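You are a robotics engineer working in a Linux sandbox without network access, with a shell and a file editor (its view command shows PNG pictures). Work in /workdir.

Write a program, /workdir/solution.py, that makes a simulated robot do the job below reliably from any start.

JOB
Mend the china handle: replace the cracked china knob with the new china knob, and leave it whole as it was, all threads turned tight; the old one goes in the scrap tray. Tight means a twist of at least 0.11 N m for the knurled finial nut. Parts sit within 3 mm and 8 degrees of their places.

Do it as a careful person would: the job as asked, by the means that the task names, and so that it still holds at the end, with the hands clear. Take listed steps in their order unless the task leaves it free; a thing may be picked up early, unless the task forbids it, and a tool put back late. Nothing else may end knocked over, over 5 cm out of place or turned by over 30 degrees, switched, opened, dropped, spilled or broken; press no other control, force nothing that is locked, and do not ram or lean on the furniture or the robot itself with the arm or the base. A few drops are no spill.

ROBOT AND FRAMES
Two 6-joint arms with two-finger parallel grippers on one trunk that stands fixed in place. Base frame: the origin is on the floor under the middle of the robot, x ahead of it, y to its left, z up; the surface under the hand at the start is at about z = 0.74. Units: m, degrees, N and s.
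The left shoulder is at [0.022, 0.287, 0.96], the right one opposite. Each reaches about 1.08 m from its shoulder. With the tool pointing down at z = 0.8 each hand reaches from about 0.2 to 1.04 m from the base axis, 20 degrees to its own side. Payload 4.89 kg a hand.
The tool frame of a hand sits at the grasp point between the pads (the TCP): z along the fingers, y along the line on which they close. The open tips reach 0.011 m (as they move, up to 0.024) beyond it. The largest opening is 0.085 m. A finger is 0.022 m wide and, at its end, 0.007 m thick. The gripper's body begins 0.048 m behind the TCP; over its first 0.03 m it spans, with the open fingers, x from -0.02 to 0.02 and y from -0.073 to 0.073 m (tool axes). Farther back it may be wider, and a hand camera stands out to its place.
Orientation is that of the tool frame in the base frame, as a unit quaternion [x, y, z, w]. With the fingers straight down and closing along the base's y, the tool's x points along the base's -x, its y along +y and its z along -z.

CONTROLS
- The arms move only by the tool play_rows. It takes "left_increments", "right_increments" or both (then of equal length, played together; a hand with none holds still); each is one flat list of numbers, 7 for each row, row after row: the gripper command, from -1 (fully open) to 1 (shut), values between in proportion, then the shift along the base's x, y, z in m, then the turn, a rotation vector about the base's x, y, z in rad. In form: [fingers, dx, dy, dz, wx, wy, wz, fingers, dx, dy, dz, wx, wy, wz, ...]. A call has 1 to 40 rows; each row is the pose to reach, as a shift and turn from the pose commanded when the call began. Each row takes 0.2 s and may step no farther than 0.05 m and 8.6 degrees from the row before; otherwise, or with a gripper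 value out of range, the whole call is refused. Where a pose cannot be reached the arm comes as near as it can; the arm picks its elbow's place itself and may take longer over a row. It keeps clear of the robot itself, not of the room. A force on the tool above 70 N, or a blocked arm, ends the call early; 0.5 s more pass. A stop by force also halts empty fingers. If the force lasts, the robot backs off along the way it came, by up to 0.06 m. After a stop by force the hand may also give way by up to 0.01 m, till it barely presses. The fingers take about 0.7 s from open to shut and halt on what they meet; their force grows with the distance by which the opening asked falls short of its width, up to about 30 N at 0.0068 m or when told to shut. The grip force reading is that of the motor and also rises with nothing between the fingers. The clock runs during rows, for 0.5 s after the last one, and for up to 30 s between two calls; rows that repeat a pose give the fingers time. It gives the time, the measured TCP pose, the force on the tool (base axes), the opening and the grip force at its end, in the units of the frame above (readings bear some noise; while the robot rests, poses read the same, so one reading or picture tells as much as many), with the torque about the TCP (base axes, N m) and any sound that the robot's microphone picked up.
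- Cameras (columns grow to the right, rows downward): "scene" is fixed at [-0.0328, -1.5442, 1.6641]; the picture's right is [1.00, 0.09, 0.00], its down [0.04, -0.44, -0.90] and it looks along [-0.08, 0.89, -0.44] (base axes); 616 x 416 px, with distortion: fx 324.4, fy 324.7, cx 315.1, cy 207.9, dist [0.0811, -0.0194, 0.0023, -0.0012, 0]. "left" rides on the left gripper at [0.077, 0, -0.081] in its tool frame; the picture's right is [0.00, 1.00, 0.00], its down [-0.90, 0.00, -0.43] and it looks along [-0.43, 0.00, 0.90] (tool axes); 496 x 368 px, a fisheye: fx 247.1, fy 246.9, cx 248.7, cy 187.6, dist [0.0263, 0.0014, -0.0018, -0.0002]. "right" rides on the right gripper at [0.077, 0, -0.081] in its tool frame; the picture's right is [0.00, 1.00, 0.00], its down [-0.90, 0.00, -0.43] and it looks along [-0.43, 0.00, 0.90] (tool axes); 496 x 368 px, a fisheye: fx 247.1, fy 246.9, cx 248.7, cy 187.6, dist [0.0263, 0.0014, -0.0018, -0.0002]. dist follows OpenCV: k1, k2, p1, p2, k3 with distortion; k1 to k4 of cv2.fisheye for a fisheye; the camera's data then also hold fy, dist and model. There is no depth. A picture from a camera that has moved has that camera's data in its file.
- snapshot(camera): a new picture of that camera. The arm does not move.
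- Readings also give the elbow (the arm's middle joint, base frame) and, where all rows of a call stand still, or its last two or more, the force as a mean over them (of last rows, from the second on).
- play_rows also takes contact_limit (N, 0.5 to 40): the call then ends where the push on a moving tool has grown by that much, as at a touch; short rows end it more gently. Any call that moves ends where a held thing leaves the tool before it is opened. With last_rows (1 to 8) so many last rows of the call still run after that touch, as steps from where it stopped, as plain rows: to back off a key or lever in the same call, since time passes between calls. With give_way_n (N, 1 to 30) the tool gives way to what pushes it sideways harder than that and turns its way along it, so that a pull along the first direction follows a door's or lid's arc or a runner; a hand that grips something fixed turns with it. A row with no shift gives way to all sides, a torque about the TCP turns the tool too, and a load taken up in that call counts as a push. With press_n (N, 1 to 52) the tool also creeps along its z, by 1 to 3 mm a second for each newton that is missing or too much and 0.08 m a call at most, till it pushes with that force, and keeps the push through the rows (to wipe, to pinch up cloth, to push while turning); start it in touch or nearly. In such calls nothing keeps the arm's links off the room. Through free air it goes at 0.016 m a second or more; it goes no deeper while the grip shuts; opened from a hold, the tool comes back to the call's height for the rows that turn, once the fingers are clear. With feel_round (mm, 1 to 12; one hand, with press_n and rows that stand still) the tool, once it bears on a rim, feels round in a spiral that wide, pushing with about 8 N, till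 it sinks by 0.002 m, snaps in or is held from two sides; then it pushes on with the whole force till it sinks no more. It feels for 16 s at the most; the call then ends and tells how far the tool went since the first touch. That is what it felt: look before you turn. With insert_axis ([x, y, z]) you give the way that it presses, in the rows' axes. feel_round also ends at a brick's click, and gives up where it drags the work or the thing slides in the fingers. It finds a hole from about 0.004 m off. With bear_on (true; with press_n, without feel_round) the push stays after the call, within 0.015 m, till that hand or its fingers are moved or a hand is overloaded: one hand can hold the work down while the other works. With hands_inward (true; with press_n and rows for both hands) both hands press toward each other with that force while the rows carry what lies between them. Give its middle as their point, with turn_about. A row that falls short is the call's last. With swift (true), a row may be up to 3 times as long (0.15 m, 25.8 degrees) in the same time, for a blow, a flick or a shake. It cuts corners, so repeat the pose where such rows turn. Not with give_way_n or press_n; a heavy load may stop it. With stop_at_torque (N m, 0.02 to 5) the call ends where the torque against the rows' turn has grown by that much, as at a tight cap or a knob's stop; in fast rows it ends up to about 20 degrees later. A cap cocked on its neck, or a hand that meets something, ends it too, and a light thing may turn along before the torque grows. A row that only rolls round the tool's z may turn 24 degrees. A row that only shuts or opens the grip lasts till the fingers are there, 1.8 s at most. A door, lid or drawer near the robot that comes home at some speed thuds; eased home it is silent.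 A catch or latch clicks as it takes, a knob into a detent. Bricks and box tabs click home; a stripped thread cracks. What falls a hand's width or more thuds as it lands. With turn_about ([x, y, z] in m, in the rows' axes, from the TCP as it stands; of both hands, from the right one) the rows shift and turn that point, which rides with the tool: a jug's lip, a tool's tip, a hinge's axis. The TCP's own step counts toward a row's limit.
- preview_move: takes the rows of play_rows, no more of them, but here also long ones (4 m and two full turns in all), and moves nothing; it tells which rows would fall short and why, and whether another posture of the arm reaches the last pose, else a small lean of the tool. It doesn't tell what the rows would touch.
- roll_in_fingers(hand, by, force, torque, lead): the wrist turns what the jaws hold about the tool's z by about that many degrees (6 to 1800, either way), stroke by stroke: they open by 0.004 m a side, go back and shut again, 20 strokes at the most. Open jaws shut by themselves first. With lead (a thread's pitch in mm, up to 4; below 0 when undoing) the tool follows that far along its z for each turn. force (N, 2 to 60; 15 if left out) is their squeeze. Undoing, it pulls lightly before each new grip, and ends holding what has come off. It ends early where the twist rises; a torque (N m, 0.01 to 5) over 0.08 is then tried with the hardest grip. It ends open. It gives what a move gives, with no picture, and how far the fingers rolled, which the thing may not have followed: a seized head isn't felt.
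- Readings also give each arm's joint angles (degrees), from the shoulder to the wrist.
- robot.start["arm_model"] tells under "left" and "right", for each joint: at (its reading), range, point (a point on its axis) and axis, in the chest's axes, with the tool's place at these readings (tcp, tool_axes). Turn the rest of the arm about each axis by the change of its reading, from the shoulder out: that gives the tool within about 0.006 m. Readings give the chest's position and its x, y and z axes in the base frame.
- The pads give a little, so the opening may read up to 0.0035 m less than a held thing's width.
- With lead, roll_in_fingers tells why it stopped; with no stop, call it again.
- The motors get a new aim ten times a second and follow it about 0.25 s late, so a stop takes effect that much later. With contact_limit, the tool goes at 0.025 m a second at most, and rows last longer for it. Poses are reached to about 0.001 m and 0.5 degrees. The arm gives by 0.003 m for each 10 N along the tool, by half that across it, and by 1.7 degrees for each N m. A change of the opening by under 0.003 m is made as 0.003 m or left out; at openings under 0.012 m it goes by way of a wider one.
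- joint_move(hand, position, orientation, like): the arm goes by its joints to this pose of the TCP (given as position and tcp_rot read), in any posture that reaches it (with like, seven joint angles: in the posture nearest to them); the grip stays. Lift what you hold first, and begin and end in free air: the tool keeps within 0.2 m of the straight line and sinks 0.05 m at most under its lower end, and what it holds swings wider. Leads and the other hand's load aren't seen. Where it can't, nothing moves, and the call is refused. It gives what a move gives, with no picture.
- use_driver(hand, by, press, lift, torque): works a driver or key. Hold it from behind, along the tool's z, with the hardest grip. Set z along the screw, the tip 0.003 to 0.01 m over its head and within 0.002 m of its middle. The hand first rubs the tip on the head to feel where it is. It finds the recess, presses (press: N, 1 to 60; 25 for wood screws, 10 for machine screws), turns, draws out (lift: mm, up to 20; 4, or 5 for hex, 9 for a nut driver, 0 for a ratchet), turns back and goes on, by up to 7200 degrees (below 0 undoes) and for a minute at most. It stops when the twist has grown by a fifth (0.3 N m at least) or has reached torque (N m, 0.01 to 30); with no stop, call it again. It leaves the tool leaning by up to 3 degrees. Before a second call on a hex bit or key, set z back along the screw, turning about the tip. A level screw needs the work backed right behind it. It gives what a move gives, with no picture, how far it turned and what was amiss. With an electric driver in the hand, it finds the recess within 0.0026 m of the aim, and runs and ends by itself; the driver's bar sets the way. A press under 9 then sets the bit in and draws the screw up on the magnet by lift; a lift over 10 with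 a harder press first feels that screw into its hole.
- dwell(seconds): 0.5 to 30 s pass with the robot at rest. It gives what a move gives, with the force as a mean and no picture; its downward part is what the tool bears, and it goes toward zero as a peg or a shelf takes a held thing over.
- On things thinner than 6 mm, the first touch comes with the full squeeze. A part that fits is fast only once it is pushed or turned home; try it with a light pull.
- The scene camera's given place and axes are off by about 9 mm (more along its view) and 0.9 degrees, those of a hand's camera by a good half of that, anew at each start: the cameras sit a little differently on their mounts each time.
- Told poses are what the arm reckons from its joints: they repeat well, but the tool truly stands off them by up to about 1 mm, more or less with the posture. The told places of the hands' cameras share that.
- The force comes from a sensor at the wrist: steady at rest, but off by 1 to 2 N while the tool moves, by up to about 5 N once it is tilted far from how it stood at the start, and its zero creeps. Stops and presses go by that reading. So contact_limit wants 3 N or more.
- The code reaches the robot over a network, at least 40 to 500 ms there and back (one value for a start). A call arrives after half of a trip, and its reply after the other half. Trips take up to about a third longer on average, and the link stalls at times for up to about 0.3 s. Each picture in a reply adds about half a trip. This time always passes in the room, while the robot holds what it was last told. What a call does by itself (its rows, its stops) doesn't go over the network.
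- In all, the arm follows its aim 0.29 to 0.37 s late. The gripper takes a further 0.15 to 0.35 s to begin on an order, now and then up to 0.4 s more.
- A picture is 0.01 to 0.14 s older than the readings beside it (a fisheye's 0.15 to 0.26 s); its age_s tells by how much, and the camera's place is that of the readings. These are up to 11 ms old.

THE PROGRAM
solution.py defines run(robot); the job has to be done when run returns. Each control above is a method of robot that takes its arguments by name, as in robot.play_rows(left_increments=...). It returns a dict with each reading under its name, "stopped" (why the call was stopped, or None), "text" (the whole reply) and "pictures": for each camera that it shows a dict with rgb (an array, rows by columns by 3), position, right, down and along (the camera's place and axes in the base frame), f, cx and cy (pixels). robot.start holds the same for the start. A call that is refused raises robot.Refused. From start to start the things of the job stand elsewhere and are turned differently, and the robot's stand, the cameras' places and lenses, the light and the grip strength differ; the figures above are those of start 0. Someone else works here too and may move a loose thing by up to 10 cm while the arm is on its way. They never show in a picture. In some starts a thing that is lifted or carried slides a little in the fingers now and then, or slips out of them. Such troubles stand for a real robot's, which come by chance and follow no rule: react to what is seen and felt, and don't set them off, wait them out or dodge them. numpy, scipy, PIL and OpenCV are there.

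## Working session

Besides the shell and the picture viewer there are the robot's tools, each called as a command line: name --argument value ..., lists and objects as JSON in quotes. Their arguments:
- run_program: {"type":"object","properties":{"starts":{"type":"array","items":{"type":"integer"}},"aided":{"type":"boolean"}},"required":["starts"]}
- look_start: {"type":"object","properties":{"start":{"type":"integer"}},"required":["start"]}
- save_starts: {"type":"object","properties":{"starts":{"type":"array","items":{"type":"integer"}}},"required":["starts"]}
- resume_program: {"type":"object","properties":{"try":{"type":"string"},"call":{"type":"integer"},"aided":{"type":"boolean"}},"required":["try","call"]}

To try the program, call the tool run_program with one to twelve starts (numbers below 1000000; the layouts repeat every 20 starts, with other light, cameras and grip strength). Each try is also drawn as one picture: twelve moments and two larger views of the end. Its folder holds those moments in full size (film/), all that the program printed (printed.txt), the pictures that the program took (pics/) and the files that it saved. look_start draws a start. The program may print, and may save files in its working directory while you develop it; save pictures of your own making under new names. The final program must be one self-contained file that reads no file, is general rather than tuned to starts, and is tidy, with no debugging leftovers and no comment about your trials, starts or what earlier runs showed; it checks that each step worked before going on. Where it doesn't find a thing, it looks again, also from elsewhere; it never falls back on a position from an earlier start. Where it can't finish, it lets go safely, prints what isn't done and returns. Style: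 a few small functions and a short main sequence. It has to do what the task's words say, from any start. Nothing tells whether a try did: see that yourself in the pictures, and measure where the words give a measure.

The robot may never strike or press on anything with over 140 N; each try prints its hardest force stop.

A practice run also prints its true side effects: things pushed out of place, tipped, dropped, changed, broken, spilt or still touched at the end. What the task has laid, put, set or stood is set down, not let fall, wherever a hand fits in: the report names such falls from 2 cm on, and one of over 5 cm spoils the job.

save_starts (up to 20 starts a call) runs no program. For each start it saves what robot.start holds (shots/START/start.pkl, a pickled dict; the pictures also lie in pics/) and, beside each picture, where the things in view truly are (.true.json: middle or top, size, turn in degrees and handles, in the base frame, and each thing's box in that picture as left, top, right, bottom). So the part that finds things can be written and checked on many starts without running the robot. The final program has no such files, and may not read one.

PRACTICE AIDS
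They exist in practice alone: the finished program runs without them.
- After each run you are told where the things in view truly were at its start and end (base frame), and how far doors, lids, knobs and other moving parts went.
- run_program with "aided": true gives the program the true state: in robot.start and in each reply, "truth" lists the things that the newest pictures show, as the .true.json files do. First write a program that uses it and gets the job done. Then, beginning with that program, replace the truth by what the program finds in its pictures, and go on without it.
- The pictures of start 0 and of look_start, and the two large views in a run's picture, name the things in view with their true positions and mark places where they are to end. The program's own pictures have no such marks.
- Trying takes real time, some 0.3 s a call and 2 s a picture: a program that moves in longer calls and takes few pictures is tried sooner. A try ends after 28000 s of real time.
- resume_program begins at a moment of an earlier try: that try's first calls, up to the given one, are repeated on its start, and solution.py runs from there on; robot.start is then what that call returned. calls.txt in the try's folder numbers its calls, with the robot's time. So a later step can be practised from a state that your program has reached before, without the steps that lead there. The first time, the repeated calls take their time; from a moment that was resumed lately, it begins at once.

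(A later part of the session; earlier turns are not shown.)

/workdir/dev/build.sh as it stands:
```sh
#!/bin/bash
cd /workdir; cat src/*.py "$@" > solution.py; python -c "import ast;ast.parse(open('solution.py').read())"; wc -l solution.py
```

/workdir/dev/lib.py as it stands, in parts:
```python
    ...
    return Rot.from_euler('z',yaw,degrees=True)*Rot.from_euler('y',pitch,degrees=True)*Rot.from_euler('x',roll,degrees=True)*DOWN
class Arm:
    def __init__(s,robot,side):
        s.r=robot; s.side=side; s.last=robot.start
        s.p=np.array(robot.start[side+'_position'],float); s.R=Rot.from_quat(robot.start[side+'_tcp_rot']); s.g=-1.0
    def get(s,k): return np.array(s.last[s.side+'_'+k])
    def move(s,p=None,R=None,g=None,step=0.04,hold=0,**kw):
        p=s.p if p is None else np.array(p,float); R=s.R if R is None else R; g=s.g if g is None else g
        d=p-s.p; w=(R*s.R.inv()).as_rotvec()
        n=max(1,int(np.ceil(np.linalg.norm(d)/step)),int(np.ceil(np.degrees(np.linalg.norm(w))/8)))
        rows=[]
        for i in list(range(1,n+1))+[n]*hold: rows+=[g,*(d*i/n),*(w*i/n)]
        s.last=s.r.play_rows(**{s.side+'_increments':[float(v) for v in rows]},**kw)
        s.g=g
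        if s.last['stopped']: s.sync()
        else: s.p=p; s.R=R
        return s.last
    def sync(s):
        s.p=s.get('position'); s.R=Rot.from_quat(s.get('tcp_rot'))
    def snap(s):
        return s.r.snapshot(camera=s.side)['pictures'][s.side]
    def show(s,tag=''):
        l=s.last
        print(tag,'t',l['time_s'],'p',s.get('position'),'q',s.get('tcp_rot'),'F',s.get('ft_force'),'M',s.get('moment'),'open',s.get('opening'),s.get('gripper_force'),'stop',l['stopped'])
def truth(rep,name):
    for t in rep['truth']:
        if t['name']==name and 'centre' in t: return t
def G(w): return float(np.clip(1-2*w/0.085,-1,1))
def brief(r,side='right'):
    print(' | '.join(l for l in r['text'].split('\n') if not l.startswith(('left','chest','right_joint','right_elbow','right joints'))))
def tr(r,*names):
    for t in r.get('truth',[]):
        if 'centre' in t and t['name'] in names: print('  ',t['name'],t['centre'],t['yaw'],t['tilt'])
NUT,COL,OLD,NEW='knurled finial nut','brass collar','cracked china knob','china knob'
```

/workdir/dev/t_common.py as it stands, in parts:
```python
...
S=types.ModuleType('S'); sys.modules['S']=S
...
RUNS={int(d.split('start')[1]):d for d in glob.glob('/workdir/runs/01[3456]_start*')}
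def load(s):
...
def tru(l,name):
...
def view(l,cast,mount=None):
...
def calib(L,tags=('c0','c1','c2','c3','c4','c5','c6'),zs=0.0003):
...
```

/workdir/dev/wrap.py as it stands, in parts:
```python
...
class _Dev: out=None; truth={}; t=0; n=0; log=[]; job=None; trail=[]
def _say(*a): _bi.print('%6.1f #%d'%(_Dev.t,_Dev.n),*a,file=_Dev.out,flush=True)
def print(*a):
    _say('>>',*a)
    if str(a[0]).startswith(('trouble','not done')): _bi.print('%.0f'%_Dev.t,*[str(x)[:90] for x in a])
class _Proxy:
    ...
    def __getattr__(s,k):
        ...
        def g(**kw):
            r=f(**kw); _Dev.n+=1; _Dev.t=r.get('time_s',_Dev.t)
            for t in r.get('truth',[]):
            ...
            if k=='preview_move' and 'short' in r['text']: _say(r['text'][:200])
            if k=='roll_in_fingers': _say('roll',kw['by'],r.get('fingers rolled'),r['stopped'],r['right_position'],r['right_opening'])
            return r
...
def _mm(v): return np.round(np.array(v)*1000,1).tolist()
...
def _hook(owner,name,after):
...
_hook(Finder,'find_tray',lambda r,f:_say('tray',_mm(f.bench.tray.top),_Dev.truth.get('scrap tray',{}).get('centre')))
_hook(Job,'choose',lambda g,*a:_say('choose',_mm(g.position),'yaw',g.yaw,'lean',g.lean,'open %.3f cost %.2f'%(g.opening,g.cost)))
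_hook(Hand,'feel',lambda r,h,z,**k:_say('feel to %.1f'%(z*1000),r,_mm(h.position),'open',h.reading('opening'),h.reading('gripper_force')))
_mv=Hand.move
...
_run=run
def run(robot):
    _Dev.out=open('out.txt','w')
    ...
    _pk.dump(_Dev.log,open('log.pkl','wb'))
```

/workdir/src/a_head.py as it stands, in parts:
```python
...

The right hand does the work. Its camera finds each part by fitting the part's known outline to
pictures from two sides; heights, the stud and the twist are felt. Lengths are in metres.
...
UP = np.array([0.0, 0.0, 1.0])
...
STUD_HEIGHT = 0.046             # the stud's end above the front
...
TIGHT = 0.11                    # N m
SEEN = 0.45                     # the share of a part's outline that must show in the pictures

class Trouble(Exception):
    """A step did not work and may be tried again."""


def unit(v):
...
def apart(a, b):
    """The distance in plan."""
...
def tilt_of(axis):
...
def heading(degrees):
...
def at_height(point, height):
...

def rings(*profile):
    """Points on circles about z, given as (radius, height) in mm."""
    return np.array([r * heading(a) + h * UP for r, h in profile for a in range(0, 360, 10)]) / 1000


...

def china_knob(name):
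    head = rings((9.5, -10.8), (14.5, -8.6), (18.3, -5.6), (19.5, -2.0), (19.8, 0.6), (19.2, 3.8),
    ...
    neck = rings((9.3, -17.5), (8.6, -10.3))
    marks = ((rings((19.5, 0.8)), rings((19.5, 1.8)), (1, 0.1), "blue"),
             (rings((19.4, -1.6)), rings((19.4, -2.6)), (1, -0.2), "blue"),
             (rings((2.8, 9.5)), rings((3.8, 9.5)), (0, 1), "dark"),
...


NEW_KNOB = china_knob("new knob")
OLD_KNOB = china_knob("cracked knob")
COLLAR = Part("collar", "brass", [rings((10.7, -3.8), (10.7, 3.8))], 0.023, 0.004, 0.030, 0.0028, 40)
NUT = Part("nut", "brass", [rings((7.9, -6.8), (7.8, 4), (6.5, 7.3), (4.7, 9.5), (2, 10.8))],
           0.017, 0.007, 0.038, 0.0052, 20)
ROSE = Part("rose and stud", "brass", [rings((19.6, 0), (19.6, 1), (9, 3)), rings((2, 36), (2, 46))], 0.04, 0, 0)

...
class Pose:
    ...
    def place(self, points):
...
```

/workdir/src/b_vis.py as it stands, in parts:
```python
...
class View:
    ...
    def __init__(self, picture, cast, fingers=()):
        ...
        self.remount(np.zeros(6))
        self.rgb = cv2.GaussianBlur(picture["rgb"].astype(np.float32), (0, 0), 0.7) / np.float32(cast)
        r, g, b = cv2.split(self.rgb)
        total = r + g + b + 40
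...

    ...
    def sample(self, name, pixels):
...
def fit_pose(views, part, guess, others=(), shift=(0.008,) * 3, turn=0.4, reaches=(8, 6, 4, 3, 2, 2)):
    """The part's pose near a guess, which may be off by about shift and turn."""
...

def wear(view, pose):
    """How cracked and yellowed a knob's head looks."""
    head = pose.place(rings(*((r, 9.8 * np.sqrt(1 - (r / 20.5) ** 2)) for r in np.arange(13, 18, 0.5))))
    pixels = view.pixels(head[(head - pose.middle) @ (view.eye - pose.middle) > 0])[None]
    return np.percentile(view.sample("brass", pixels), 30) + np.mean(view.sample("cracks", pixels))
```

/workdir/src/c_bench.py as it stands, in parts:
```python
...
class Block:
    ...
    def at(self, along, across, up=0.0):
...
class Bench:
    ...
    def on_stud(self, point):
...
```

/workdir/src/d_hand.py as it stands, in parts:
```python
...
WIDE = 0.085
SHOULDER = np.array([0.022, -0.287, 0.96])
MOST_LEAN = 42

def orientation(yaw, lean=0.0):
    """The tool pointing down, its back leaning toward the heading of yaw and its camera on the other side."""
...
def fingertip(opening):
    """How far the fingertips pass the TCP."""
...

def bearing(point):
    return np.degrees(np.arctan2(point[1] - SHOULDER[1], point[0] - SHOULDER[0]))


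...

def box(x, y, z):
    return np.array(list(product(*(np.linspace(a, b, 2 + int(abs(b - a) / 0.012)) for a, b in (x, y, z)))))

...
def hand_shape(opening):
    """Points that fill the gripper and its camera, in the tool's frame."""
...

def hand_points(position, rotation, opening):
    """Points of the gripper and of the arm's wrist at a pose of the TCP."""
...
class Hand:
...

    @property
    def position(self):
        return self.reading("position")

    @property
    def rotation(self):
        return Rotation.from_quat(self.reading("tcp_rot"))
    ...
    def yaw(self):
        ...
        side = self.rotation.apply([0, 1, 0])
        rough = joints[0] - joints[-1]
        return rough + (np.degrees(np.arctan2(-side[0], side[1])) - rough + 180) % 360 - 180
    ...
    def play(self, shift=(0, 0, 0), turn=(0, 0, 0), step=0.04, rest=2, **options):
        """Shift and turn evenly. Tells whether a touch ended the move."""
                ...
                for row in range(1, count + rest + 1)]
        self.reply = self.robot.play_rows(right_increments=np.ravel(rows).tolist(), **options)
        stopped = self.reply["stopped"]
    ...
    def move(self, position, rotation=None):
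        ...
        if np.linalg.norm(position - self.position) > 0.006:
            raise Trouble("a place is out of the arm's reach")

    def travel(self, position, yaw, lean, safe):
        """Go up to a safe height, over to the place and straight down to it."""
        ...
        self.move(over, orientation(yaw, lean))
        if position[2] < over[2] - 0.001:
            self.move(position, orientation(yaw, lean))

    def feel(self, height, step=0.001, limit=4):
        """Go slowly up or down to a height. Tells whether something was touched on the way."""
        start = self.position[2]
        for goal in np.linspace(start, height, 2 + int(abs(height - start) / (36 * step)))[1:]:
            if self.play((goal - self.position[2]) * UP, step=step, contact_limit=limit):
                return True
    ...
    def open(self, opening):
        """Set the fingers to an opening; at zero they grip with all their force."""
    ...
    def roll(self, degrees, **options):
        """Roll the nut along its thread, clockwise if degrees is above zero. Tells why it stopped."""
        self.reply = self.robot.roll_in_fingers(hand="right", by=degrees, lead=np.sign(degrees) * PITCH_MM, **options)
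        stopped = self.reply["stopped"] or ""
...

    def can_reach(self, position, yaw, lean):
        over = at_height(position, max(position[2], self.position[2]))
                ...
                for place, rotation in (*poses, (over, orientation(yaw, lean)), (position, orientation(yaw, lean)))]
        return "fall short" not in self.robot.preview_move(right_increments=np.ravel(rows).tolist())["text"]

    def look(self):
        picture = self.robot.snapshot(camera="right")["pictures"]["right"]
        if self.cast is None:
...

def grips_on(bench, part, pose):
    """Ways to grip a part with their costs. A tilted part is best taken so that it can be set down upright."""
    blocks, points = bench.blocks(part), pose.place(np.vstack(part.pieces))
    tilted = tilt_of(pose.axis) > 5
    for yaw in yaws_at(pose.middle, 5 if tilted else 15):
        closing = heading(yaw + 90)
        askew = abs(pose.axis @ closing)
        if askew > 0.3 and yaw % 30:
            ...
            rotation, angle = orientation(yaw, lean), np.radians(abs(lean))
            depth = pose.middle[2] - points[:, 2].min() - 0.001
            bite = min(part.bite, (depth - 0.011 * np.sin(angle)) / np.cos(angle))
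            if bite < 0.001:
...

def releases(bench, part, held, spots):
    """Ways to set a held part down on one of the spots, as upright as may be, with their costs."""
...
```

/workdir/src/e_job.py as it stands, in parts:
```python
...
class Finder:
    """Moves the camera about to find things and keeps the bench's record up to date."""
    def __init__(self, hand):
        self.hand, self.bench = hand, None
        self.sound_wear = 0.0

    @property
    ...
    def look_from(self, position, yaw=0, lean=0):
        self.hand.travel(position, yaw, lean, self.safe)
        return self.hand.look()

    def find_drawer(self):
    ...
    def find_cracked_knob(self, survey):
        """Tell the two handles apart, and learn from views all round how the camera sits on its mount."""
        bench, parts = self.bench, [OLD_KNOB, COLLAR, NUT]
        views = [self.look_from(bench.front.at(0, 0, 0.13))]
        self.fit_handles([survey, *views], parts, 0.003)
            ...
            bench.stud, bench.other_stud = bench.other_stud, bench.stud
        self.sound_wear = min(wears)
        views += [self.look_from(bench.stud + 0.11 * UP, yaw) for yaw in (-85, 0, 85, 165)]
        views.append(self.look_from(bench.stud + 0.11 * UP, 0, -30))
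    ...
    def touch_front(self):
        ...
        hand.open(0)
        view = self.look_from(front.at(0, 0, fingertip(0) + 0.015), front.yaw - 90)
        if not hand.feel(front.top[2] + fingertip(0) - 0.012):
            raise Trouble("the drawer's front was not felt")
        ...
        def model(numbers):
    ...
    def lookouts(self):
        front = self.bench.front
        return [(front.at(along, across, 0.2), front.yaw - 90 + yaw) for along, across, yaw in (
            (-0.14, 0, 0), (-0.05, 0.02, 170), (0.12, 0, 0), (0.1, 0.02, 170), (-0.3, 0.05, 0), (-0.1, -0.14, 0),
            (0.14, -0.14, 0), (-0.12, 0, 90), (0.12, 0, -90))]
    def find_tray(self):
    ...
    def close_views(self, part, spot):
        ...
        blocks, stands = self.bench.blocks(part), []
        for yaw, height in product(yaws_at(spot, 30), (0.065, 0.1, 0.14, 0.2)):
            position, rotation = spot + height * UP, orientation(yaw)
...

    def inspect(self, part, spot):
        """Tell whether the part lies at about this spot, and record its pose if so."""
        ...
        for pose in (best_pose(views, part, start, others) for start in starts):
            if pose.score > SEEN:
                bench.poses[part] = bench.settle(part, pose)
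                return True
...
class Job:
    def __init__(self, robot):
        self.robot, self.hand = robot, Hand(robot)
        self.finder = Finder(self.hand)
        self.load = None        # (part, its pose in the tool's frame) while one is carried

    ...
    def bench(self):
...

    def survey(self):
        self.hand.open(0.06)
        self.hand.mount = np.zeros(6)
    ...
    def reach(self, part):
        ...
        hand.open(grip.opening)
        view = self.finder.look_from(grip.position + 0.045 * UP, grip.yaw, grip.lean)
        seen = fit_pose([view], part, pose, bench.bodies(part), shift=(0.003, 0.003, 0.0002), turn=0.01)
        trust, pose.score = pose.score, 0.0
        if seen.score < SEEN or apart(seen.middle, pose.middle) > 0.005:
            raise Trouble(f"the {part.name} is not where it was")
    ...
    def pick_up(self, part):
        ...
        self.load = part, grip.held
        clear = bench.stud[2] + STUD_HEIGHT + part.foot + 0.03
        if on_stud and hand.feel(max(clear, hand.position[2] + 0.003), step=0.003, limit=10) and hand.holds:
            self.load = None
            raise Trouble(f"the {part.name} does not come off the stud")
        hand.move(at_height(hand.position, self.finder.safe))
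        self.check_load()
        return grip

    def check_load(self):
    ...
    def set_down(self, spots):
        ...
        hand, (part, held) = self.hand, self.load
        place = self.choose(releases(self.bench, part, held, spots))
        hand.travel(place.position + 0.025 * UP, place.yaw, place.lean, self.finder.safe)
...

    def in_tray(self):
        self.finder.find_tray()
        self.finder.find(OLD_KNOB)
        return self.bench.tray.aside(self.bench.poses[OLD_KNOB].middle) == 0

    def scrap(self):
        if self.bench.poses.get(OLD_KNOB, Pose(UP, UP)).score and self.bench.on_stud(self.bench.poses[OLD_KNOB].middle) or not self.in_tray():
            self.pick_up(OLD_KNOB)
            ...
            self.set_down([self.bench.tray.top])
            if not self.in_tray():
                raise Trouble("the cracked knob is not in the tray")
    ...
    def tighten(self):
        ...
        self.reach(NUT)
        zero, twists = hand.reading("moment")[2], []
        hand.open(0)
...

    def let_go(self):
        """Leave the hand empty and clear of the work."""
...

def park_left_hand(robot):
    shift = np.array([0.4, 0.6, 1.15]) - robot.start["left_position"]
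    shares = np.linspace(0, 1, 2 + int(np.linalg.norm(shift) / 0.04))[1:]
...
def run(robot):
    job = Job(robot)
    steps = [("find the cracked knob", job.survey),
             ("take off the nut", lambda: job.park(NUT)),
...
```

```bash
cd /workdir; python - <<'E'
import re
def sub(f,*pairs):
    t=open(f).read()
    for a,b in pairs:
        assert a in t,(f,a)
        t=t.replace(a,b)
    open(f,'w').write(t)
open('dev/sub.py','w').write('''def sub(f,*pairs):
    f='/workdir/'+f; t=open(f).read()
    for a,b in pairs:
        assert a in t,(f,a)
        t=t.replace(a,b)
    open(f,'w').write(t)
def cut(f,start,end,new):
    f='/workdir/'+f; t=open(f).read(); a=t.index(start); b=t.index(end,a+1) if end else len(t)
    open(f,'w').write(t[:a]+new+t[b:])
''')
import sys; sys.path.insert(0,'dev')
from sub import *
sub('src/a_head.py',("The right hand does the work.","The nearer hand does the work."),
 ("def china_knob(name):","def china_knob(name, band):"),('(1, 0.1), "blue")','(1, 0.1), band)'),('(1, -0.2), "blue")','(1, -0.2), band)'),
 ('china_knob("new knob")','china_knob("new knob", "blue")'),('china_knob("cracked knob")','china_knob("cracked knob", "dark")'),
 ("rings((2, 36), (2, 46))","rings((2, 31), (2, 46))"))
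cut('src/b_vis.py','def wear(',None,'''def wear(view, pose):
    """How cracked and yellowed a knob's head looks."""
    head = rings(*((19.8 * np.cos(a), 10 * np.sin(a)) for a in np.r_[-1:-0.4:0.1, 0.4:0.9:0.05]))
    placed, normals = pose.place(head), unit(pose.place(head * [1, 1, 4]) - pose.middle)
    pixels = view.pixels(placed[(normals * unit(view.eye - placed)).sum(1) > 0.3])[None]
    return np.percentile(view.sample("brass", pixels), 35) + np.mean(view.sample("cracks", pixels))
''')
sub('src/d_hand.py',("SHOULDER = np.array([0.022, -0.287, 0.96])\n","STRETCH = 0.79                  # from the shoulder to the wrist, with the elbow still a little bent\n"))
cut('src/d_hand.py','def bearing(','def box(','')
cut('src/d_hand.py','def hand_points(','    @property\n    def position','''class Arm:
    """The shape and reach of one arm."""

    def __init__(self, side):
        self.side, self.outward = side, 1 if side == "left" else -1
        self.base = np.array([0.06, 0.42 * self.outward, 0.96])

    def bearing(self, point):
        x, y, _ = point - self.base
        return np.degrees(np.arctan2(y, x) + self.outward * np.arcsin(0.133 / max(np.hypot(x, y), 0.2)))

    def yaws_at(self, point, step):
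        """The yaws that the wrist's range allows over a point."""
        return [yaw for yaw in range(-240, 241, step) if abs(yaw - self.bearing(point)) < 160]

    def wrist(self, position, rotation):
        """The middles of the wrist's links, from the hand to the forearm's end."""
        along = rotation.apply(UP)
        first = position - 0.242 * along
        left = heading(self.bearing(first) + 90)
        second = first + 0.1 * unit(np.cross(left, along))
        return [first] + [second + offset * self.outward * left for offset in (0, 0.06, 0.133)]

    def points(self, position, rotation, opening):
        ball = rings((55, 0), (45, -32), (22, -50))[::3]
        return np.vstack([rotation.apply(hand_shape(round(opening, 3))) + position,
                          *(ball + link for link in self.wrist(position, rotation))])

    def within_reach(self, position, rotation):
        """The position, drawn in toward the shoulder as far as is needed."""
        while np.linalg.norm(self.wrist(position, rotation)[-1] - self.base) > STRETCH:
            position = position + 0.005 * unit((self.base - position) * [1, 1, 0])
        return position


class Hand(Arm):
    """Moves one arm. Every move is reckoned from the latest reading."""

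    def __init__(self, robot, side):
        super().__init__(side)
        self.robot, self.reply = robot, robot.start
        self.asked = WIDE
        self.cast, self.mount = None, np.zeros(6)

    def reading(self, name):
        return np.array(self.reply[f"{self.side}_{name}"])

''')
sub('src/d_hand.py',("rough = joints[0] - joints[-1]","rough = self.outward * (joints[-1] - joints[0])"),
 ("self.robot.play_rows(right_increments=np.ravel(rows).tolist(), **options)",'self.robot.play_rows(**{f"{self.side}_increments": np.ravel(rows).tolist()}, **options)'),
 ('hand="right", by=degrees','hand=self.side, by=degrees'),
 ('''return "fall short" not in self.robot.preview_move(right_increments=np.ravel(rows).tolist())["text"]''',
  '''preview = self.robot.preview_move(**{f"{self.side}_increments": np.ravel(rows).tolist()})
        return "fall short" not in preview["text"]'''),
 ('snapshot(camera="right")["pictures"]["right"]','snapshot(camera=self.side)["pictures"][self.side]'),
 ('raise Trouble("a place is out of the arm\'s reach")','raise Trouble("the hand did not get to its place")'),
 ('''        if position[2] < over[2] - 0.001:
            self.move(position, orientation(yaw, lean))
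''','''        if position[2] < over[2] - 0.001:
            if self.feel(position[2], step=0.005, limit=7):
                raise Trouble("the hand met something on its way down")
            self.move(position, orientation(yaw, lean))

    def stand_aside(self):
        self.travel(np.array([0.4, 0.6 * self.outward, 1.15]), 0, 0, self.position[2])
'''),
 ("def grips_on(bench, part, pose):","def grips_on(arm, bench, part, pose):"),("def releases(bench,","def releases(arm, bench,"),
 ("in yaws_at(","in arm.yaws_at("),("hand_points(","arm.points("),
 ("    tilted = tilt_of(pose.axis) > 5\n","    tilted = tilt_of(pose.axis) > 5\n    # On the stud the fingertips keep well off the part below, or they would lift that too.\n    depth = pose.middle[2] - points[:, 2].min() - (0.0024 if bench.on_stud(pose.middle) else 0.001)\n"),
 ("            depth = pose.middle[2] - points[:, 2].min() - 0.001\n",""))
sub('src/e_job.py',
 ("        self.sound_wear = 0.0\n","        self.worn = 0.0         # a knob with more wear than this is the cracked one\n"),
 ("self.hand.travel(position, yaw, lean, self.safe)\n        return self.hand.look()","self.hand.travel(self.hand.within_reach(position, orientation(yaw, lean)), yaw, lean, self.safe)\n        return self.hand.look()"),
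 ("self.sound_wear = min(wears)","self.worn = np.mean(wears)"),
 ("for yaw in (-85, 0, 85, 165)]","for yaw in side * np.array([85, 0, -85, -160])]"),
 ("        bench, parts = self.bench, [OLD_KNOB, COLLAR, NUT]\n","        bench, side, parts = self.bench, self.hand.outward, [OLD_KNOB, COLLAR, NUT]\n"),
 ("(-0.05, 0.02, 170)","(-0.05, 0.02, back)"),("(0.1, 0.02, 170)","(0.1, 0.02, back)"),
 ("        front = self.bench.front\n        return [(front.at","        front, back = self.bench.front, -150 * self.hand.outward\n        return [(front.at"),
 ("product(yaws_at(","product(self.hand.yaws_at("),("hand_points(","self.hand.points("),
 ("grips_on(bench,","grips_on(hand, bench,"),("releases(self.bench,","releases(hand, self.bench,"),
 ("        view = self.look_from(front.at(0, 0, fingertip(0) + 0.015), front.yaw - 90)\n","        hand.travel(front.at(0, 0, fingertip(0) + 0.015), front.yaw - 90, 0, self.safe)\n        view = hand.look()\n"),
 ("        view = self.finder.look_from(grip.position + 0.045 * UP, grip.yaw, grip.lean)\n        seen = fit_pose([view],","        hand.travel(grip.position + 0.045 * UP, grip.yaw, grip.lean, self.finder.safe)\n        seen = fit_pose([hand.look()],"),
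 ("        trust, pose.score = pose.score, 0.0\n","        pose.score = 0.0\n"),
 ("            if pose.score > SEEN:\n                bench.poses[part] = bench.settle","            if pose.score > SEEN and (part.stuff == \"brass\" or self.is_cracked(views, pose) == (part is OLD_KNOB)):\n                bench.poses[part] = bench.settle"),
 ("    def inspect(self","    def is_cracked(self, views, pose):\n        return np.mean([wear(view, pose) for view in views]) > self.worn\n\n    def inspect(self"),
 ("        self.robot, self.hand = robot, Hand(robot)\n        self.finder = Finder(self.hand)\n","        self.robot, self.hands = robot, [Hand(robot, \"right\"), Hand(robot, \"left\")]\n        self.finder = Finder(self.hands[0])\n"),
 ("    @property\n    def bench(self):","    @property\n    def hand(self):\n        return self.finder.hand\n\n    @property\n    def bench(self):"),
 ("    def survey(self):\n",'''    def choose_hand(self):
        """Work with the hand that is nearer to the drawer and the tray."""
        self.hands[1].stand_aside()
        self.finder.find_drawer()
        self.finder.find_tray()
        places = np.array([self.bench.front.top, self.bench.tray.top])
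        nearer = min(self.hands, key=lambda hand: apart(places, hand.base).max())
        if nearer is not self.hand:
            self.hand.stand_aside()
            self.finder = Finder(nearer)

    def survey(self):
'''),
 ("        clear = bench.stud[2] + STUD_HEIGHT + part.foot + 0.03\n        if on_stud and hand.feel(max(clear, hand.position[2] + 0.003), step=0.003, limit=10) and hand.holds:\n            self.load = None\n            raise Trouble(f\"the {part.name} does not come off the stud\")\n        hand.move(at_height(hand.position, self.finder.safe))\n        self.check_load()\n",
  "        rise = 0.012 + on_stud * (STUD_HEIGHT - part.seat)\n        if hand.feel(hand.position[2] + rise, step=0.003, limit=10) and hand.holds:\n            self.load = None\n            raise Trouble(f\"the {part.name} does not come free\")\n        self.check_load()\n        hand.move(at_height(hand.position, self.finder.safe))\n        self.check_load()\n"),
 ("    def in_tray(self):\n","    def in_tray(self):\n        if OLD_KNOB in self.bench.poses and self.bench.on_stud(self.bench.poses[OLD_KNOB].middle):\n            return False\n"),
 ("if self.bench.poses.get(OLD_KNOB, Pose(UP, UP)).score and self.bench.on_stud(self.bench.poses[OLD_KNOB].middle) or not self.in_tray():","if not self.in_tray():"),
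 ('    steps = [("find the cracked knob"','    steps = [("find the drawer", job.choose_hand),\n             ("find the cracked knob"'),
 ("    park_left_hand(robot)\n",""))
cut('src/e_job.py','def park_left_hand','def run(','')
cut('src/e_job.py','        zero, twists =','    def let_go','''        zero = np.mean([hand.twist() for _ in range(4)])
        hand.open(0)
        twists = [0.0, 0.0]
        while len(twists) < 18 and np.mean(twists[-2:]) < 1.35 * TIGHT:
            twists.append(hand.twist(-4) - zero)
        print(np.round(twists, 3))
        hand.open(NUT.width + 0.012)
        hand.move(at_height(hand.position, self.finder.safe))
        if np.mean(sorted(twists)[-2:]) < 1.2 * TIGHT:
            raise Trouble("the nut does not take the twist")

''')
sub('src/d_hand.py',("    def can_reach(",'''    def twist(self, degrees=0):
        """Turn about the vertical and read the torque about it."""
        self.play(turn=np.radians(degrees) * UP, rest=0)
        return self.reading("moment")[2]

    def can_reach('''))
sub('dev/wrap.py',("r['right_position'],r['right_opening']","r[kw['hand']+'_position'],r[kw['hand']+'_opening']"),
 ("'open',h.reading('opening'),h.reading('gripper_force')))","'open',h.reading('opening'),h.reading('gripper_force'),'F',h.reading('ft_force').tolist()))"),
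 ("_hook(Hand,'feel',lambda r,h,z,**k:_say(","_hook(Hand,'feel',lambda r,h,z,**k:(r or k.get('step')!=.005) and _say("),
 ("_hook(Job,'choose',","_hook(Finder,'is_cracked',lambda r,f,v,p:_say('wear %.2f of %.2f'%(np.mean([wear(w,p) for w in v]),f.worn)))\n_hook(Job,'choose',"),
 ("_say('>>',*a)\n","_say('>>',*a,*([_mm(_Dev.job.hand.position)] if a[0]=='trouble:' else []))\n"))
E
dev/build.sh dev/wrap.py; cd dev; python - <<'E'
from t_common import *
for s in sorted(RUNS)[::2]:
    L=load(s); cast,x,sc,vs,model=calib(L); bd=model(x)[0]
    print(s,['%.2f %.2f'%(S.wear(w,bd[0][1]),S.wear(w,bd[3][1])) for w in vs[:1]],end='')
    for tag in ('k0','k1','k3'):
      for n in ('china knob','cracked china knob'):
        if tag in L and tru(L[tag],n) and tru(L[tag],n)['tilt']<5 and (tag!='k3' or n=='china knob'):
            print(' %s %.2f'%(n[:2],S.wear(view(L[tag],cast,x[5:]),S.Pose(np.array(tru(L[tag],n)['centre'])+[0,0,.004],S.UP))),end='')
    print()
E
```

```text
1167 solution.py
1 ['0.18 -0.00'] cr 0.18 cr 0.15
3 ['0.19 -0.02'] ch -0.05 cr 0.10 ch -0.08 cr 0.06 ch -0.07
5 ['0.22 0.00'] ch -0.04 cr 0.14 ch -0.08 cr 0.17 ch -0.05
7 ['0.18 -0.07'] ch -0.12 cr 0.08 ch -0.13 cr 0.11 ch -0.08
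9 ['0.21 0.01'] ch -0.00 cr 0.19 ch -0.00 cr 0.30 ch 0.02
11 ['0.18 -0.06'] ch -0.08 cr 0.08 ch -0.08 cr 0.09 ch -0.09
13 ['0.19 0.03'] ch 0.01 cr 0.08 ch 0.01 cr 0.15 ch 0.01
15 ['0.18 -0.05'] ch 0.01 cr 0.16 ch 0.00 cr 0.17 ch 0.02
17 ['0.13 -0.00']
19 ['0.18 0.02'] cr 0.11 cr 0.10
```

```bash
cd /workdir/dev; python - <<'E'
from sub import *
sub('src/b_vis.py',("""        self.rgb = cv2.GaussianBlur(picture["rgb"].astype(np.float32), (0, 0), 0.7) / np.float32(cast)
""","""        untinted = np.minimum(picture["rgb"] / cast, 255 / cast.max()).astype(np.float32)
        self.rgb = cv2.GaussianBlur(untinted, (0, 0), 0.7)
"""))
E
cat > t_wear.py <<'E'
from lg import *
def w2(view,pose):
    head = S.rings(*((19.8 * np.cos(a), 10 * np.sin(a)) for a in np.r_[-1:-0.5:0.1, 0.5:0.9:0.05]))
    head=np.vstack([Rot.from_euler('z',a,degrees=True).apply(head) for a in (0,3.3,6.6)])
    placed, normals = pose.place(head), S.unit(pose.place(head * [1, 1, 4]) - pose.middle)
    px = view.pixels(placed[(normals * S.unit(view.eye - placed)).sum(1) > 0.5])[None]
    return '%3d/%2d'%(100*np.percentile(view.sample("brass", px), 50),100*np.percentile(view.sample("cracks", px),93))
for s in sorted(RUNS):
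    L=load(s); cast,x,sc,vs,model=calib(L); bd=model(x)[0]
    print('%2d'%s,[w2(vs[0],bd[0][1]),w2(vs[0],bd[3][1])],end='')
    for n,tags in (('china knob',('k1','k3')),('cracked china knob',('old-1','oldpark','k1'))):
      print(' |',n[:2],end='')
      for tag in tags:
        if tag in L and tru(L[tag],n) and tru(L[tag],n)['tilt']<5:
            print(' ',w2(view(L[tag],cast,x[5:]),S.Pose(np.array(tru(L[tag],n)['centre'])+[0,0,.004],S.UP)),end='')
    print()
E
python t_wear.py
```

```text
 1 [' 17/23', ' -1/ 0'] | ch | cr   15/ 5
 2 [' 18/14', ' -2/ 0'] | ch | cr
 3 [' 18/17', ' -3/ 0'] | ch    0/ 0    0/ 0 | cr   15/11    9/ 4    5/ 1
 4 [' 19/11', ' -4/ 1'] | ch    0/ 0    2/ 0 | cr   14/11   15/ 6   16/ 5
 5 [' 19/16', '  0/ 0'] | ch    0/ 0    0/ 0 | cr   18/17   18/ 6   16/ 6
 6 [' 19/14', '  0/ 0'] | ch   -1/ 0    0/ 0 | cr   18/13   18/ 5   16/ 8
 7 [' 18/15', ' -4/ 0'] | ch   -3/ 0   -5/ 0 | cr   15/14   16/ 4    9/ 4
 8 [' 19/17', '  0/ 1'] | ch    0/ 0    1/ 0 | cr   19/16   18/ 5   18/ 8
 9 [' 19/12', '  0/ 0'] | ch    1/ 0    2/ 0 | cr   18/11   18/ 6   17/42
10 [' 17/10', '  0/ 0'] | ch    0/ 0    0/ 0 | cr   13/ 9    9/ 1   12/ 1
11 [' 18/15', '  0/ 2'] | ch    0/ 0    0/ 0 | cr   16/12   15/ 5    9/ 3
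12 [' 18/12', ' -1/ 1'] | ch | cr
13 [' 18/10', '  0/ 0'] | ch    0/ 0    0/ 0 | cr   12/ 8   12/ 3   13/ 3
14 [' 19/15', ' -2/ 1'] | ch   -3/ 0    0/ 0 | cr   17/12   17/ 7   15/ 3
15 [' 18/15', '  0/ 0'] | ch    1/ 0    3/ 0 | cr   17/12   19/ 4   19/ 5
16 [' 19/12', '  0/ 0'] | ch    0/ 0    0/ 5 | cr   19/12   19/ 6   16/ 4
17 [' 15/15', '  0/ 2'] | ch | cr
18 [' 19/15', ' -2/ 1'] | ch   -3/ 0    0/ 0 | cr   18/16   19/ 8   18/ 7
19 [' 18/16', '  0/ 0'] | ch | cr   14/17   20/ 9    8/ 6
20 [' 18/14', ' -3/ 0'] | ch    0/ 0   -5/ 0 | cr    9/10    2/ 4    6/ 6
```

```bash
cd /workdir/dev; python - <<'E'
from sub import *
cut('src/b_vis.py','def wear(',None,'''def wear(view, pose):
    """How cracked and yellowed a knob's head looks."""
    head = rings(*((19.8 * np.cos(a), 10 * np.sin(a)) for a in np.r_[-1:-0.5:0.1, 0.5:0.9:0.05]), step=3)
    placed, normals = pose.place(head), unit(pose.place(head * [1, 1, 4]) - pose.middle)
    facing = (normals * unit(view.eye - placed)).sum(1)
    pixels = view.pixels(placed[facing > 0.55 * facing.max()])[None]
    return np.median(view.sample("brass", pixels)) + np.percentile(view.sample("cracks", pixels), 93)
''')
sub('src/a_head.py',("def rings(*profile):","def rings(*profile, step=10):"),("range(0, 360, 10)]","range(0, 360, step)]"),
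 ("\n\n\nclass Trouble","\nWORN = 0.09                     # a knob that looks more worn than this is the cracked one\n\n\nclass Trouble"))
sub('src/e_job.py',("        self.worn = 0.0         # a knob with more wear than this is the cracked one\n",""),("        self.worn = np.mean(wears)\n",""),("> self.worn","> WORN"))
sub('dev/wrap.py',("f.worn","WORN"))
E
cd ..; dev/build.sh dev/wrap.py
```

```text
1168 solution.py
```

run_program --starts '[1,19,9,7,16]' --aided true

```text
start 1: the program ran to its end; ended at 974 s after 290 calls; force stops 0; side effects: knob nut is still touched; picture: runs/021_start1/film.png
truly, at the start (base frame, m): china knob middle [0.603, -0.001, 0.756], turned 152.0 degrees; brass collar middle [0.71, 0.18, 0.888], turned -90.0 degrees; knurled finial nut middle [0.71, 0.18, 0.901], turned -90.0 degrees; cracked china knob middle [0.71, 0.18, 0.87], turned -90.0 degrees; scrap tray top [0.722, 0.038, 0.753], turned -175.0 degrees; painted drawer middle [0.71, 0.235, 0.829], turned -90.0 degrees
truly, at the end (base frame, m): china knob middle [0.71, 0.179, 0.87], turned 162.0 degrees; brass collar middle [0.71, 0.179, 0.888], turned -91.0 degrees; knurled finial nut middle [0.71, 0.18, 0.901], turned 65.0 degrees; cracked china knob middle [0.723, 0.036, 0.766], turned -46.0 degrees; scrap tray top [0.722, 0.038, 0.753], turned -175.0 degrees; painted drawer middle [0.71, 0.235, 0.829], turned -90.0 degrees; drawer work board middle [0.73, 0.2, 0.759], turned -90.0 degrees; scrap tray middle [0.722, 0.038, 0.76], turned -175.0 degrees; drawer knob leaflet middle [0.981, 0.228, 0.873], turned -95.0 degrees
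^^^^^
  File "solution.py", line 1109, in print
    _say('>>',*a,*([_mm(_Dev.job.hand.position)] if a[0]=='trouble:' else []))
                                                    ^^^^^^^^^^^^^^^^
ValueError: The truth value of an array with more than one element is ambiguous. Use a.any() or a.all()

start 19: the program ran to its end; ended at 1006 s after 293 calls; force stops 0; side effects: knob nut is still touched; picture: runs/021_start19/film.png
truly, at the start (base frame, m): china knob middle [0.542, -0.068, 0.759], turned -97.0 degrees; brass collar middle [0.66, 0.08, 0.888], turned -90.0 degrees; knurled finial nut middle [0.66, 0.08, 0.901], turned -90.0 degrees; cracked china knob middle [0.66, 0.08, 0.87], turned -90.0 degrees; scrap tray top [0.705, -0.074, 0.753], turned 71.0 degrees; painted drawer middle [0.66, 0.135, 0.829], turned -90.0 degrees; scrap tray middle [0.705, -0.074, 0.76], turned 71.0 degrees; drawer work board middle [0.68, 0.1, 0.759], turned -90.0 degrees
truly, at the end (base frame, m): china knob middle [0.659, 0.079, 0.87], turned 171.0 degrees; brass collar middle [0.659, 0.079, 0.888], turned 90.0 degrees; knurled finial nut middle [0.659, 0.079, 0.901], turned -124.0 degrees; cracked china knob middle [0.704, -0.074, 0.766], turned -77.0 degrees; scrap tray top [0.705, -0.074, 0.753], turned 71.0 degrees; painted drawer middle [0.659, 0.134, 0.829], turned -90.0 degrees; drawer work board middle [0.68, 0.1, 0.759], turned -90.0 degrees; scrap tray middle [0.705, -0.074, 0.76], turned 71.0 degrees; drawer knob leaflet middle [0.947, 0.047, 0.873], turned -96.0 degrees
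^^^^^
  File "solution.py", line 1109, in print
    _say('>>',*a,*([_mm(_Dev.job.hand.position)] if a[0]=='trouble:' else []))
                                                    ^^^^^^^^^^^^^^^^
ValueError: The truth value of an array with more than one element is ambiguous. Use a.any() or a.all()

start 9: the program ran to its end; ended at 852 s after 262 calls; force stops 0; side effects: knob nut is still touched; picture: runs/021_start9/film.png
truly, at the start (base frame, m): china knob middle [0.704, 0.073, 0.762], turned 23.0 degrees; brass collar middle [0.61, 0.08, 0.888], turned -90.0 degrees; knurled finial nut middle [0.61, 0.08, 0.901], turned -90.0 degrees; cracked china knob middle [0.61, 0.08, 0.87], turned -90.0 degrees; scrap tray top [0.68, -0.1, 0.753], turned -90.0 degrees; painted drawer middle [0.61, 0.135, 0.829], turned -90.0 degrees; scrap tray middle [0.68, -0.1, 0.76], turned -90.0 degrees; drawer work board middle [0.63, 0.1, 0.759], turned -90.0 degrees; drawer knob leaflet middle [0.889, 0.151, 0.873], turned -96.0 degrees
truly, at the end (base frame, m): china knob middle [0.611, 0.079, 0.87], turned -157.0 degrees; brass collar middle [0.611, 0.079, 0.888], turned 89.0 degrees; knurled finial nut middle [0.61, 0.079, 0.901], turned 60.0 degrees; cracked china knob middle [0.68, -0.097, 0.766], turned -135.0 degrees; scrap tray top [0.68, -0.1, 0.753], turned -90.0 degrees; painted drawer middle [0.61, 0.134, 0.829], turned -90.0 degrees; drawer work board middle [0.63, 0.1, 0.759], turned -90.0 degrees; scrap tray middle [0.68, -0.1, 0.76], turned -90.0 degrees; drawer knob leaflet middle [0.889, 0.151, 0.873], turned -96.0 degrees
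^^^^^
  File "solution.py", line 1109, in print
    _say('>>',*a,*([_mm(_Dev.job.hand.position)] if a[0]=='trouble:' else []))
                                                    ^^^^^^^^^^^^^^^^
ValueError: The truth value of an array with more than one element is ambiguous. Use a.any() or a.all()

start 7: the program ran to its end; ended at 987 s after 259 calls; force stops 0; side effects: knob nut is still touched; picture: runs/021_start7/film.png
truly, at the start (base frame, m): china knob middle [0.614, -0.045, 0.762], turned -139.0 degrees; brass collar middle [0.66, 0.18, 0.888], turned -90.0 degrees; knurled finial nut middle [0.66, 0.18, 0.901], turned -90.0 degrees; cracked china knob middle [0.66, 0.18, 0.87], turned -90.0 degrees; scrap tray top [0.73, 0.0, 0.753], turned -90.0 degrees; painted drawer middle [0.66, 0.235, 0.829], turned -90.0 degrees; drawer work board middle [0.68, 0.2, 0.759], turned -90.0 degrees; scrap tray middle [0.73, 0.0, 0.76], turned -90.0 degrees; drawer knob leaflet middle [0.919, 0.122, 0.873], turned -88.0 degrees
truly, at the end (base frame, m): china knob middle [0.659, 0.18, 0.87], turned -139.0 degrees; brass collar middle [0.66, 0.18, 0.888], turned -90.0 degrees; knurled finial nut middle [0.66, 0.18, 0.901], turned 73.0 degrees; cracked china knob middle [0.731, 0.0, 0.766], turned -135.0 degrees; scrap tray top [0.73, 0.0, 0.753], turned -90.0 degrees; painted drawer middle [0.66, 0.235, 0.829], turned -90.0 degrees; drawer work board middle [0.68, 0.199, 0.759], turned -90.0 degrees; scrap tray middle [0.73, 0.0, 0.76], turned -90.0 degrees; drawer knob leaflet middle [0.919, 0.122, 0.873], turned -88.0 degrees
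^^^^^
  File "solution.py", line 1109, in print
    _say('>>',*a,*([_mm(_Dev.job.hand.position)] if a[0]=='trouble:' else []))
                                                    ^^^^^^^^^^^^^^^^
ValueError: The truth value of an array with more than one element is ambiguous. Use a.any() or a.all()

start 16: the program ran to its end; ended at 1384 s after 471 calls; force stops 0; side effects: knob nut is still touched; picture: runs/021_start16/film.png
truly, at the start (base frame, m): china knob middle [0.477, -0.113, 0.762], turned -64.0 degrees; brass collar middle [0.56, 0.03, 0.888], turned -90.0 degrees; knurled finial nut middle [0.56, 0.03, 0.901], turned -90.0 degrees; cracked china knob middle [0.56, 0.03, 0.87], turned -90.0 degrees; scrap tray top [0.611, -0.115, 0.753], turned -145.0 degrees; painted drawer middle [0.56, 0.085, 0.829], turned -90.0 degrees; drawer work board middle [0.58, 0.05, 0.759], turned -90.0 degrees; scrap tray middle [0.611, -0.115, 0.76], turned -145.0 degrees
truly, at the end (base frame, m): china knob middle [0.56, 0.029, 0.87], turned 87.0 degrees; brass collar middle [0.56, 0.029, 0.888], turned 89.0 degrees; knurled finial nut middle [0.559, 0.029, 0.901], turned -113.0 degrees; cracked china knob middle [0.612, -0.114, 0.766], turned -103.0 degrees; scrap tray top [0.611, -0.115, 0.753], turned -145.0 degrees; painted drawer middle [0.56, 0.084, 0.829], turned -90.0 degrees; drawer work board middle [0.58, 0.05, 0.759], turned -90.0 degrees; scrap tray middle [0.611, -0.115, 0.76], turned -145.0 degrees; drawer knob leaflet middle [0.834, -0.028, 0.873], turned -87.0 degrees
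493 trouble: stopped in row 7 (right hand): the held thing left the tool; the commanded pose is now the
^^^^^
  File "solution.py", line 1109, in print
    _say('>>',*a,*([_mm(_Dev.job.hand.position)] if a[0]=='trouble:' else []))
                                                    ^^^^^^^^^^^^^^^^
ValueError: The truth value of an array with more than one element is ambiguous. Use a.any() or a.all()
```

```bash
cd /workdir; sed -i "s/if a\[0\]=='trouble:' else/if str(a[0])=='trouble:' else/" dev/wrap.py; for s in 1 19; do sed -n '/done: lay/,/done: fit the new/p' runs/021_start$s/out.txt | cut -c1-175; done; echo; sed -n '/done: lay/,/done: fit the new/p' runs/021_start16/out.txt | cut -c1-175
```

```text
 435.4 #113 >> done: lay the cracked knob in the scrap tray
 469.4 #124 best [20, 21] new knob at [599.3, -1.4, 756.8] tilt 52 head 179 score 0.81 ERR [-0.6, -0.5, -0.7] true tilt 51
 469.4 #124 wear 0.00 of 0.09
 469.4 #125 choose [595.0, -1.4, 772.9] yaw 0 lean -15 open 0.053 cost 0.33
 486.6 #131 fit [22] new knob at [599.4, -1.5, 756.9] tilt 52 head 179 score 0.91 ERR [-0.5, -0.6, -0.6] true tilt 51 moved [0.1, -0.1, 0.0]
 492.7 #133 feel to 772.9 False [594.1, -1.7, 773.3] open 0.0531 0.0 F [-0.2, 1.4, 0.7]
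 497.3 #135 feel to 785.4 False [594.2, -1.5, 785.4] open 0.0389 27.8 F [0.1, 0.8, -0.6]
 499.6 #137 choose [563.3, 42.9, 769.7] yaw 0 lean 37 open 0.051 cost 0.03
 519.9 #142 feel to 757.7 True [563.0, 42.7, 770.5] open 0.0389 27.8 F [0.6, -1.1, 0.0]
 553.6 #154 best [23, 24] new knob at [553.4, 42.4, 756.9] tilt 0 head -175 score 0.79 ERR [-0.6, -0.6, -0.1] true tilt 0
 553.6 #154 wear -0.01 of 0.09
 553.6 #155 choose [553.4, 42.4, 772.9] yaw 0 lean 0 open 0.053 cost 0.00
 570.1 #161 fit [25] new knob at [553.4, 42.3, 756.4] tilt 0 head 176 score 0.76 ERR [-0.6, -0.7, -0.6] true tilt 0 moved [0.0, -0.0, 0.0]
 576.4 #163 feel to 772.9 False [554.1, 41.6, 772.9] open 0.0528 0.0 F [0.2, 0.3, 0.4]
 580.7 #165 feel to 785.0 False [553.6, 42.0, 784.2] open 0.0393 28.1 F [0.0, 0.6, -1.1]
 593.0 #170 feel to 927.9 True [710.0, 184.0, 932.5] open 0.0393 27.6 F [-0.6, 0.2, 1.2]
 598.9 #173 feel to 927.5 False [710.5, 179.8, 928.2] open 0.0393 27.8 F [-1.1, 0.5, 0.0]
 603.8 #174 feel to 893.5 False [710.1, 179.0, 892.9] open 0.0393 27.4 F [-0.5, 0.9, -0.6]
 606.0 #175 feel to 885.5 True [710.3, 179.0, 889.9] open 0.0393 28.3 F [0.2, 0.8, 0.9]
 635.8 #192 fit [26, 27, 28] new knob at [709.7, 178.6, 873.6] tilt 0 head 180 score 0.70 ERR [-0.3, -0.4, -0.4] true tilt 0 moved [0.0, -0.1, 0.2]
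 635.8 #192 check_stud True [709.7, 178.7, 852.8] drawer [0.71, 0.235, 0.829]
 635.8 #192 >> done: fit the new knob
 441.4 #114 >> done: lay the cracked knob in the scrap tray
 473.0 #124 best [20, 21] new knob at [537.1, -67.8, 757.6] tilt 92 head 173 score 0.80 ERR [-0.9, -0.3, -1.2] true tilt 90
 473.0 #124 wear 0.03 of 0.09
 473.0 #125 choose [526.1, -66.9, 772.0] yaw -5 lean -42 open 0.053 cost 1.64
 491.5 #131 fit [22] new knob at [535.0, -67.8, 759.7] tilt 92 head 173 score 0.57 ERR [-3.0, -0.3, 0.8] true tilt 90 moved [-2.1, 0.0, -0.0]
 498.1 #133 feel to 772.0 False [523.3, -67.2, 772.1] open 0.0536 0.0 F [1.0, 0.0, -0.6]
 502.5 #135 feel to 784.4 False [523.1, -67.4, 784.6] open 0.0393 31.8 F [1.1, 0.1, -1.7]
 504.8 #137 choose [515.1, -69.8, 770.9] yaw -30 lean 42 open 0.051 cost 0.06
 526.2 #142 feel to 758.9 True [515.3, -69.7, 774.5] open 0.0393 31.8 F [0.8, 1.9, -0.9]
 562.0 #154 best [23, 24] new knob at [505.3, -65.3, 757.6] tilt 0 head -159 score 0.81 ERR [-0.6, -0.3, 0.6] true tilt 0
 562.0 #154 wear 0.01 of 0.09
 562.0 #155 choose [505.3, -65.3, 774.0] yaw 0 lean 0 open 0.053 cost 0.00
 579.2 #161 fit [25] new knob at [505.3, -65.4, 757.5] tilt 1 head -170 score 0.80 ERR [-0.7, -0.4, 0.5] true tilt 0 moved [-0.1, -0.1, 0.0]
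 585.9 #163 feel to 774.0 False [506.2, -64.6, 774.2] open 0.0527 0.1 F [0.2, -0.3, -0.8]
 590.6 #165 feel to 786.3 False [505.8, -65.6, 786.4] open 0.0389 31.7 F [0.5, 0.4, -2.3]
 602.9 #170 feel to 928.9 True [659.5, 83.3, 934.2] open 0.0384 31.7 F [0.5, 0.2, -0.5]
 609.0 #173 feel to 929.2 False [659.2, 79.8, 929.7] open 0.0384 32.1 F [0.9, 0.7, -1.9]
 614.1 #174 feel to 895.2 False [659.6, 79.4, 895.2] open 0.0384 31.9 F [0.9, 0.0, -1.5]
 616.3 #175 feel to 887.2 True [659.6, 79.4, 891.4] open 0.0384 31.7 F [0.7, 1.2, -0.8]
 648.7 #192 fit [26, 27, 28] new knob at [658.9, 79.2, 875.0] tilt 0 head 136 score 0.70 ERR [-1.1, -0.9, 1.0] true tilt 0 moved [0.0, -0.0, 0.6]
 648.7 #192 check_stud True [658.9, 79.2, 853.9] drawer [0.66, 0.135, 0.829]
 648.7 #192 >> done: fit the new knob

 432.9 #113 >> done: lay the cracked knob in the scrap tray
 462.8 #123 best [20, 21] new knob at [477.5, -113.9, 766.4] tilt 0 head -154 score 0.80 ERR [0.5, -0.9, 0.4] true tilt 0
 462.8 #123 wear 0.01 of 0.09
 462.8 #124 choose [477.5, -113.9, 782.5] yaw 15 lean 0 open 0.053 cost 0.04
 479.6 #130 fit [22] new knob at [477.8, -113.6, 766.0] tilt 0 head -161 score 0.81 ERR [0.8, -0.6, -0.0] true tilt 0 moved [0.2, 0.3, 0.0]
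 485.7 #132 feel to 782.5 False [478.0, -113.7, 782.7] open 0.0532 0.0 F [-0.4, -0.9, 0.2]
 490.2 #134 feel to 794.8 False [477.7, -113.9, 794.5] open 0.0379 32.0 F [0.1, -1.1, -0.6]
 492.6 #135 >> trouble: stopped in row 7 (right hand): the held thing left the tool; the commanded pose is now the measured one [477.6, -113.9, 963.3]
 678.7 #219 best [38, 39] new knob at [747.3, -17.8, 757.0] tilt 81 head 180 score 0.25 ERR [477.3, -21.9, 1.4] true tilt 50
 837.2 #293 best [54, 55] new knob at [270.8, 4.0, 757.1] tilt 50 head 164 score 0.76 ERR [-0.3, -0.9, -0.4] true tilt 50
 837.2 #293 wear 0.02 of 0.09
 837.2 #294 choose [266.7, 5.1, 773.7] yaw -15 lean -15 open 0.053 cost 0.29
 854.2 #300 fit [56] new knob at [270.7, 4.0, 757.8] tilt 50 head 164 score 0.88 ERR [-0.3, -0.9, 0.2] true tilt 50 moved [-0.1, 0.0, -0.0]
 860.5 #302 feel to 773.7 False [266.7, 5.4, 773.2] open 0.0536 0.0 F [-0.6, -0.3, 0.8]
 865.0 #304 feel to 785.3 False [266.5, 5.3, 785.5] open 0.0391 32.6 F [-0.2, -0.7, 0.0]
 867.4 #306 choose [414.3, -108.3, 770.7] yaw 0 lean 35 open 0.051 cost 0.03
 887.8 #311 feel to 758.7 True [414.4, -108.0, 771.3] open 0.0391 32.4 F [0.7, -1.0, 0.1]
 953.0 #335 best [60, 61] new knob at [331.9, -84.9, 757.6] tilt 0 head -138 score 0.79 ERR [0.9, -0.9, 0.6] true tilt 0
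 953.0 #335 wear -0.00 of 0.09
 953.0 #336 choose [331.9, -84.9, 773.5] yaw 0 lean 0 open 0.053 cost 0.00
 969.1 #342 fit [62] new knob at [332.1, -84.8, 756.9] tilt 0 head 177 score 0.77 ERR [1.1, -0.8, -0.1] true tilt 0 moved [0.2, 0.1, -0.0]
 975.5 #344 feel to 773.5 False [331.8, -84.4, 773.6] open 0.0532 0.0 F [0.2, -0.9, 0.7]
 979.8 #346 feel to 785.7 False [331.7, -84.3, 785.6] open 0.0389 32.5 F [0.3, -0.6, -1.0]
 992.1 #351 feel to 928.5 True [560.8, 33.4, 933.4] open 0.0389 32.9 F [0.1, -0.4, 1.0]
 998.0 #354 feel to 928.4 False [559.7, 28.8, 929.1] open 0.0389 32.6 F [0.4, -0.7, -0.3]
1002.8 #355 feel to 894.4 False [560.0, 28.9, 893.4] open 0.0389 32.8 F [0.3, -0.8, 0.1]
1005.1 #356 feel to 886.4 True [560.0, 28.8, 890.6] open 0.0389 32.7 F [0.0, -0.6, 0.7]
1035.5 #373 fit [63, 64, 65] new knob at [559.9, 28.0, 874.9] tilt 0 head 161 score 0.69 ERR [0.9, -1.0, 0.9] true tilt 0 moved [-0.1, -0.4, 1.0]
1035.5 #373 check_stud True [560.0, 28.4, 853.4] drawer [0.56, 0.084, 0.829]
1035.5 #373 >> done: fit the new knob
```

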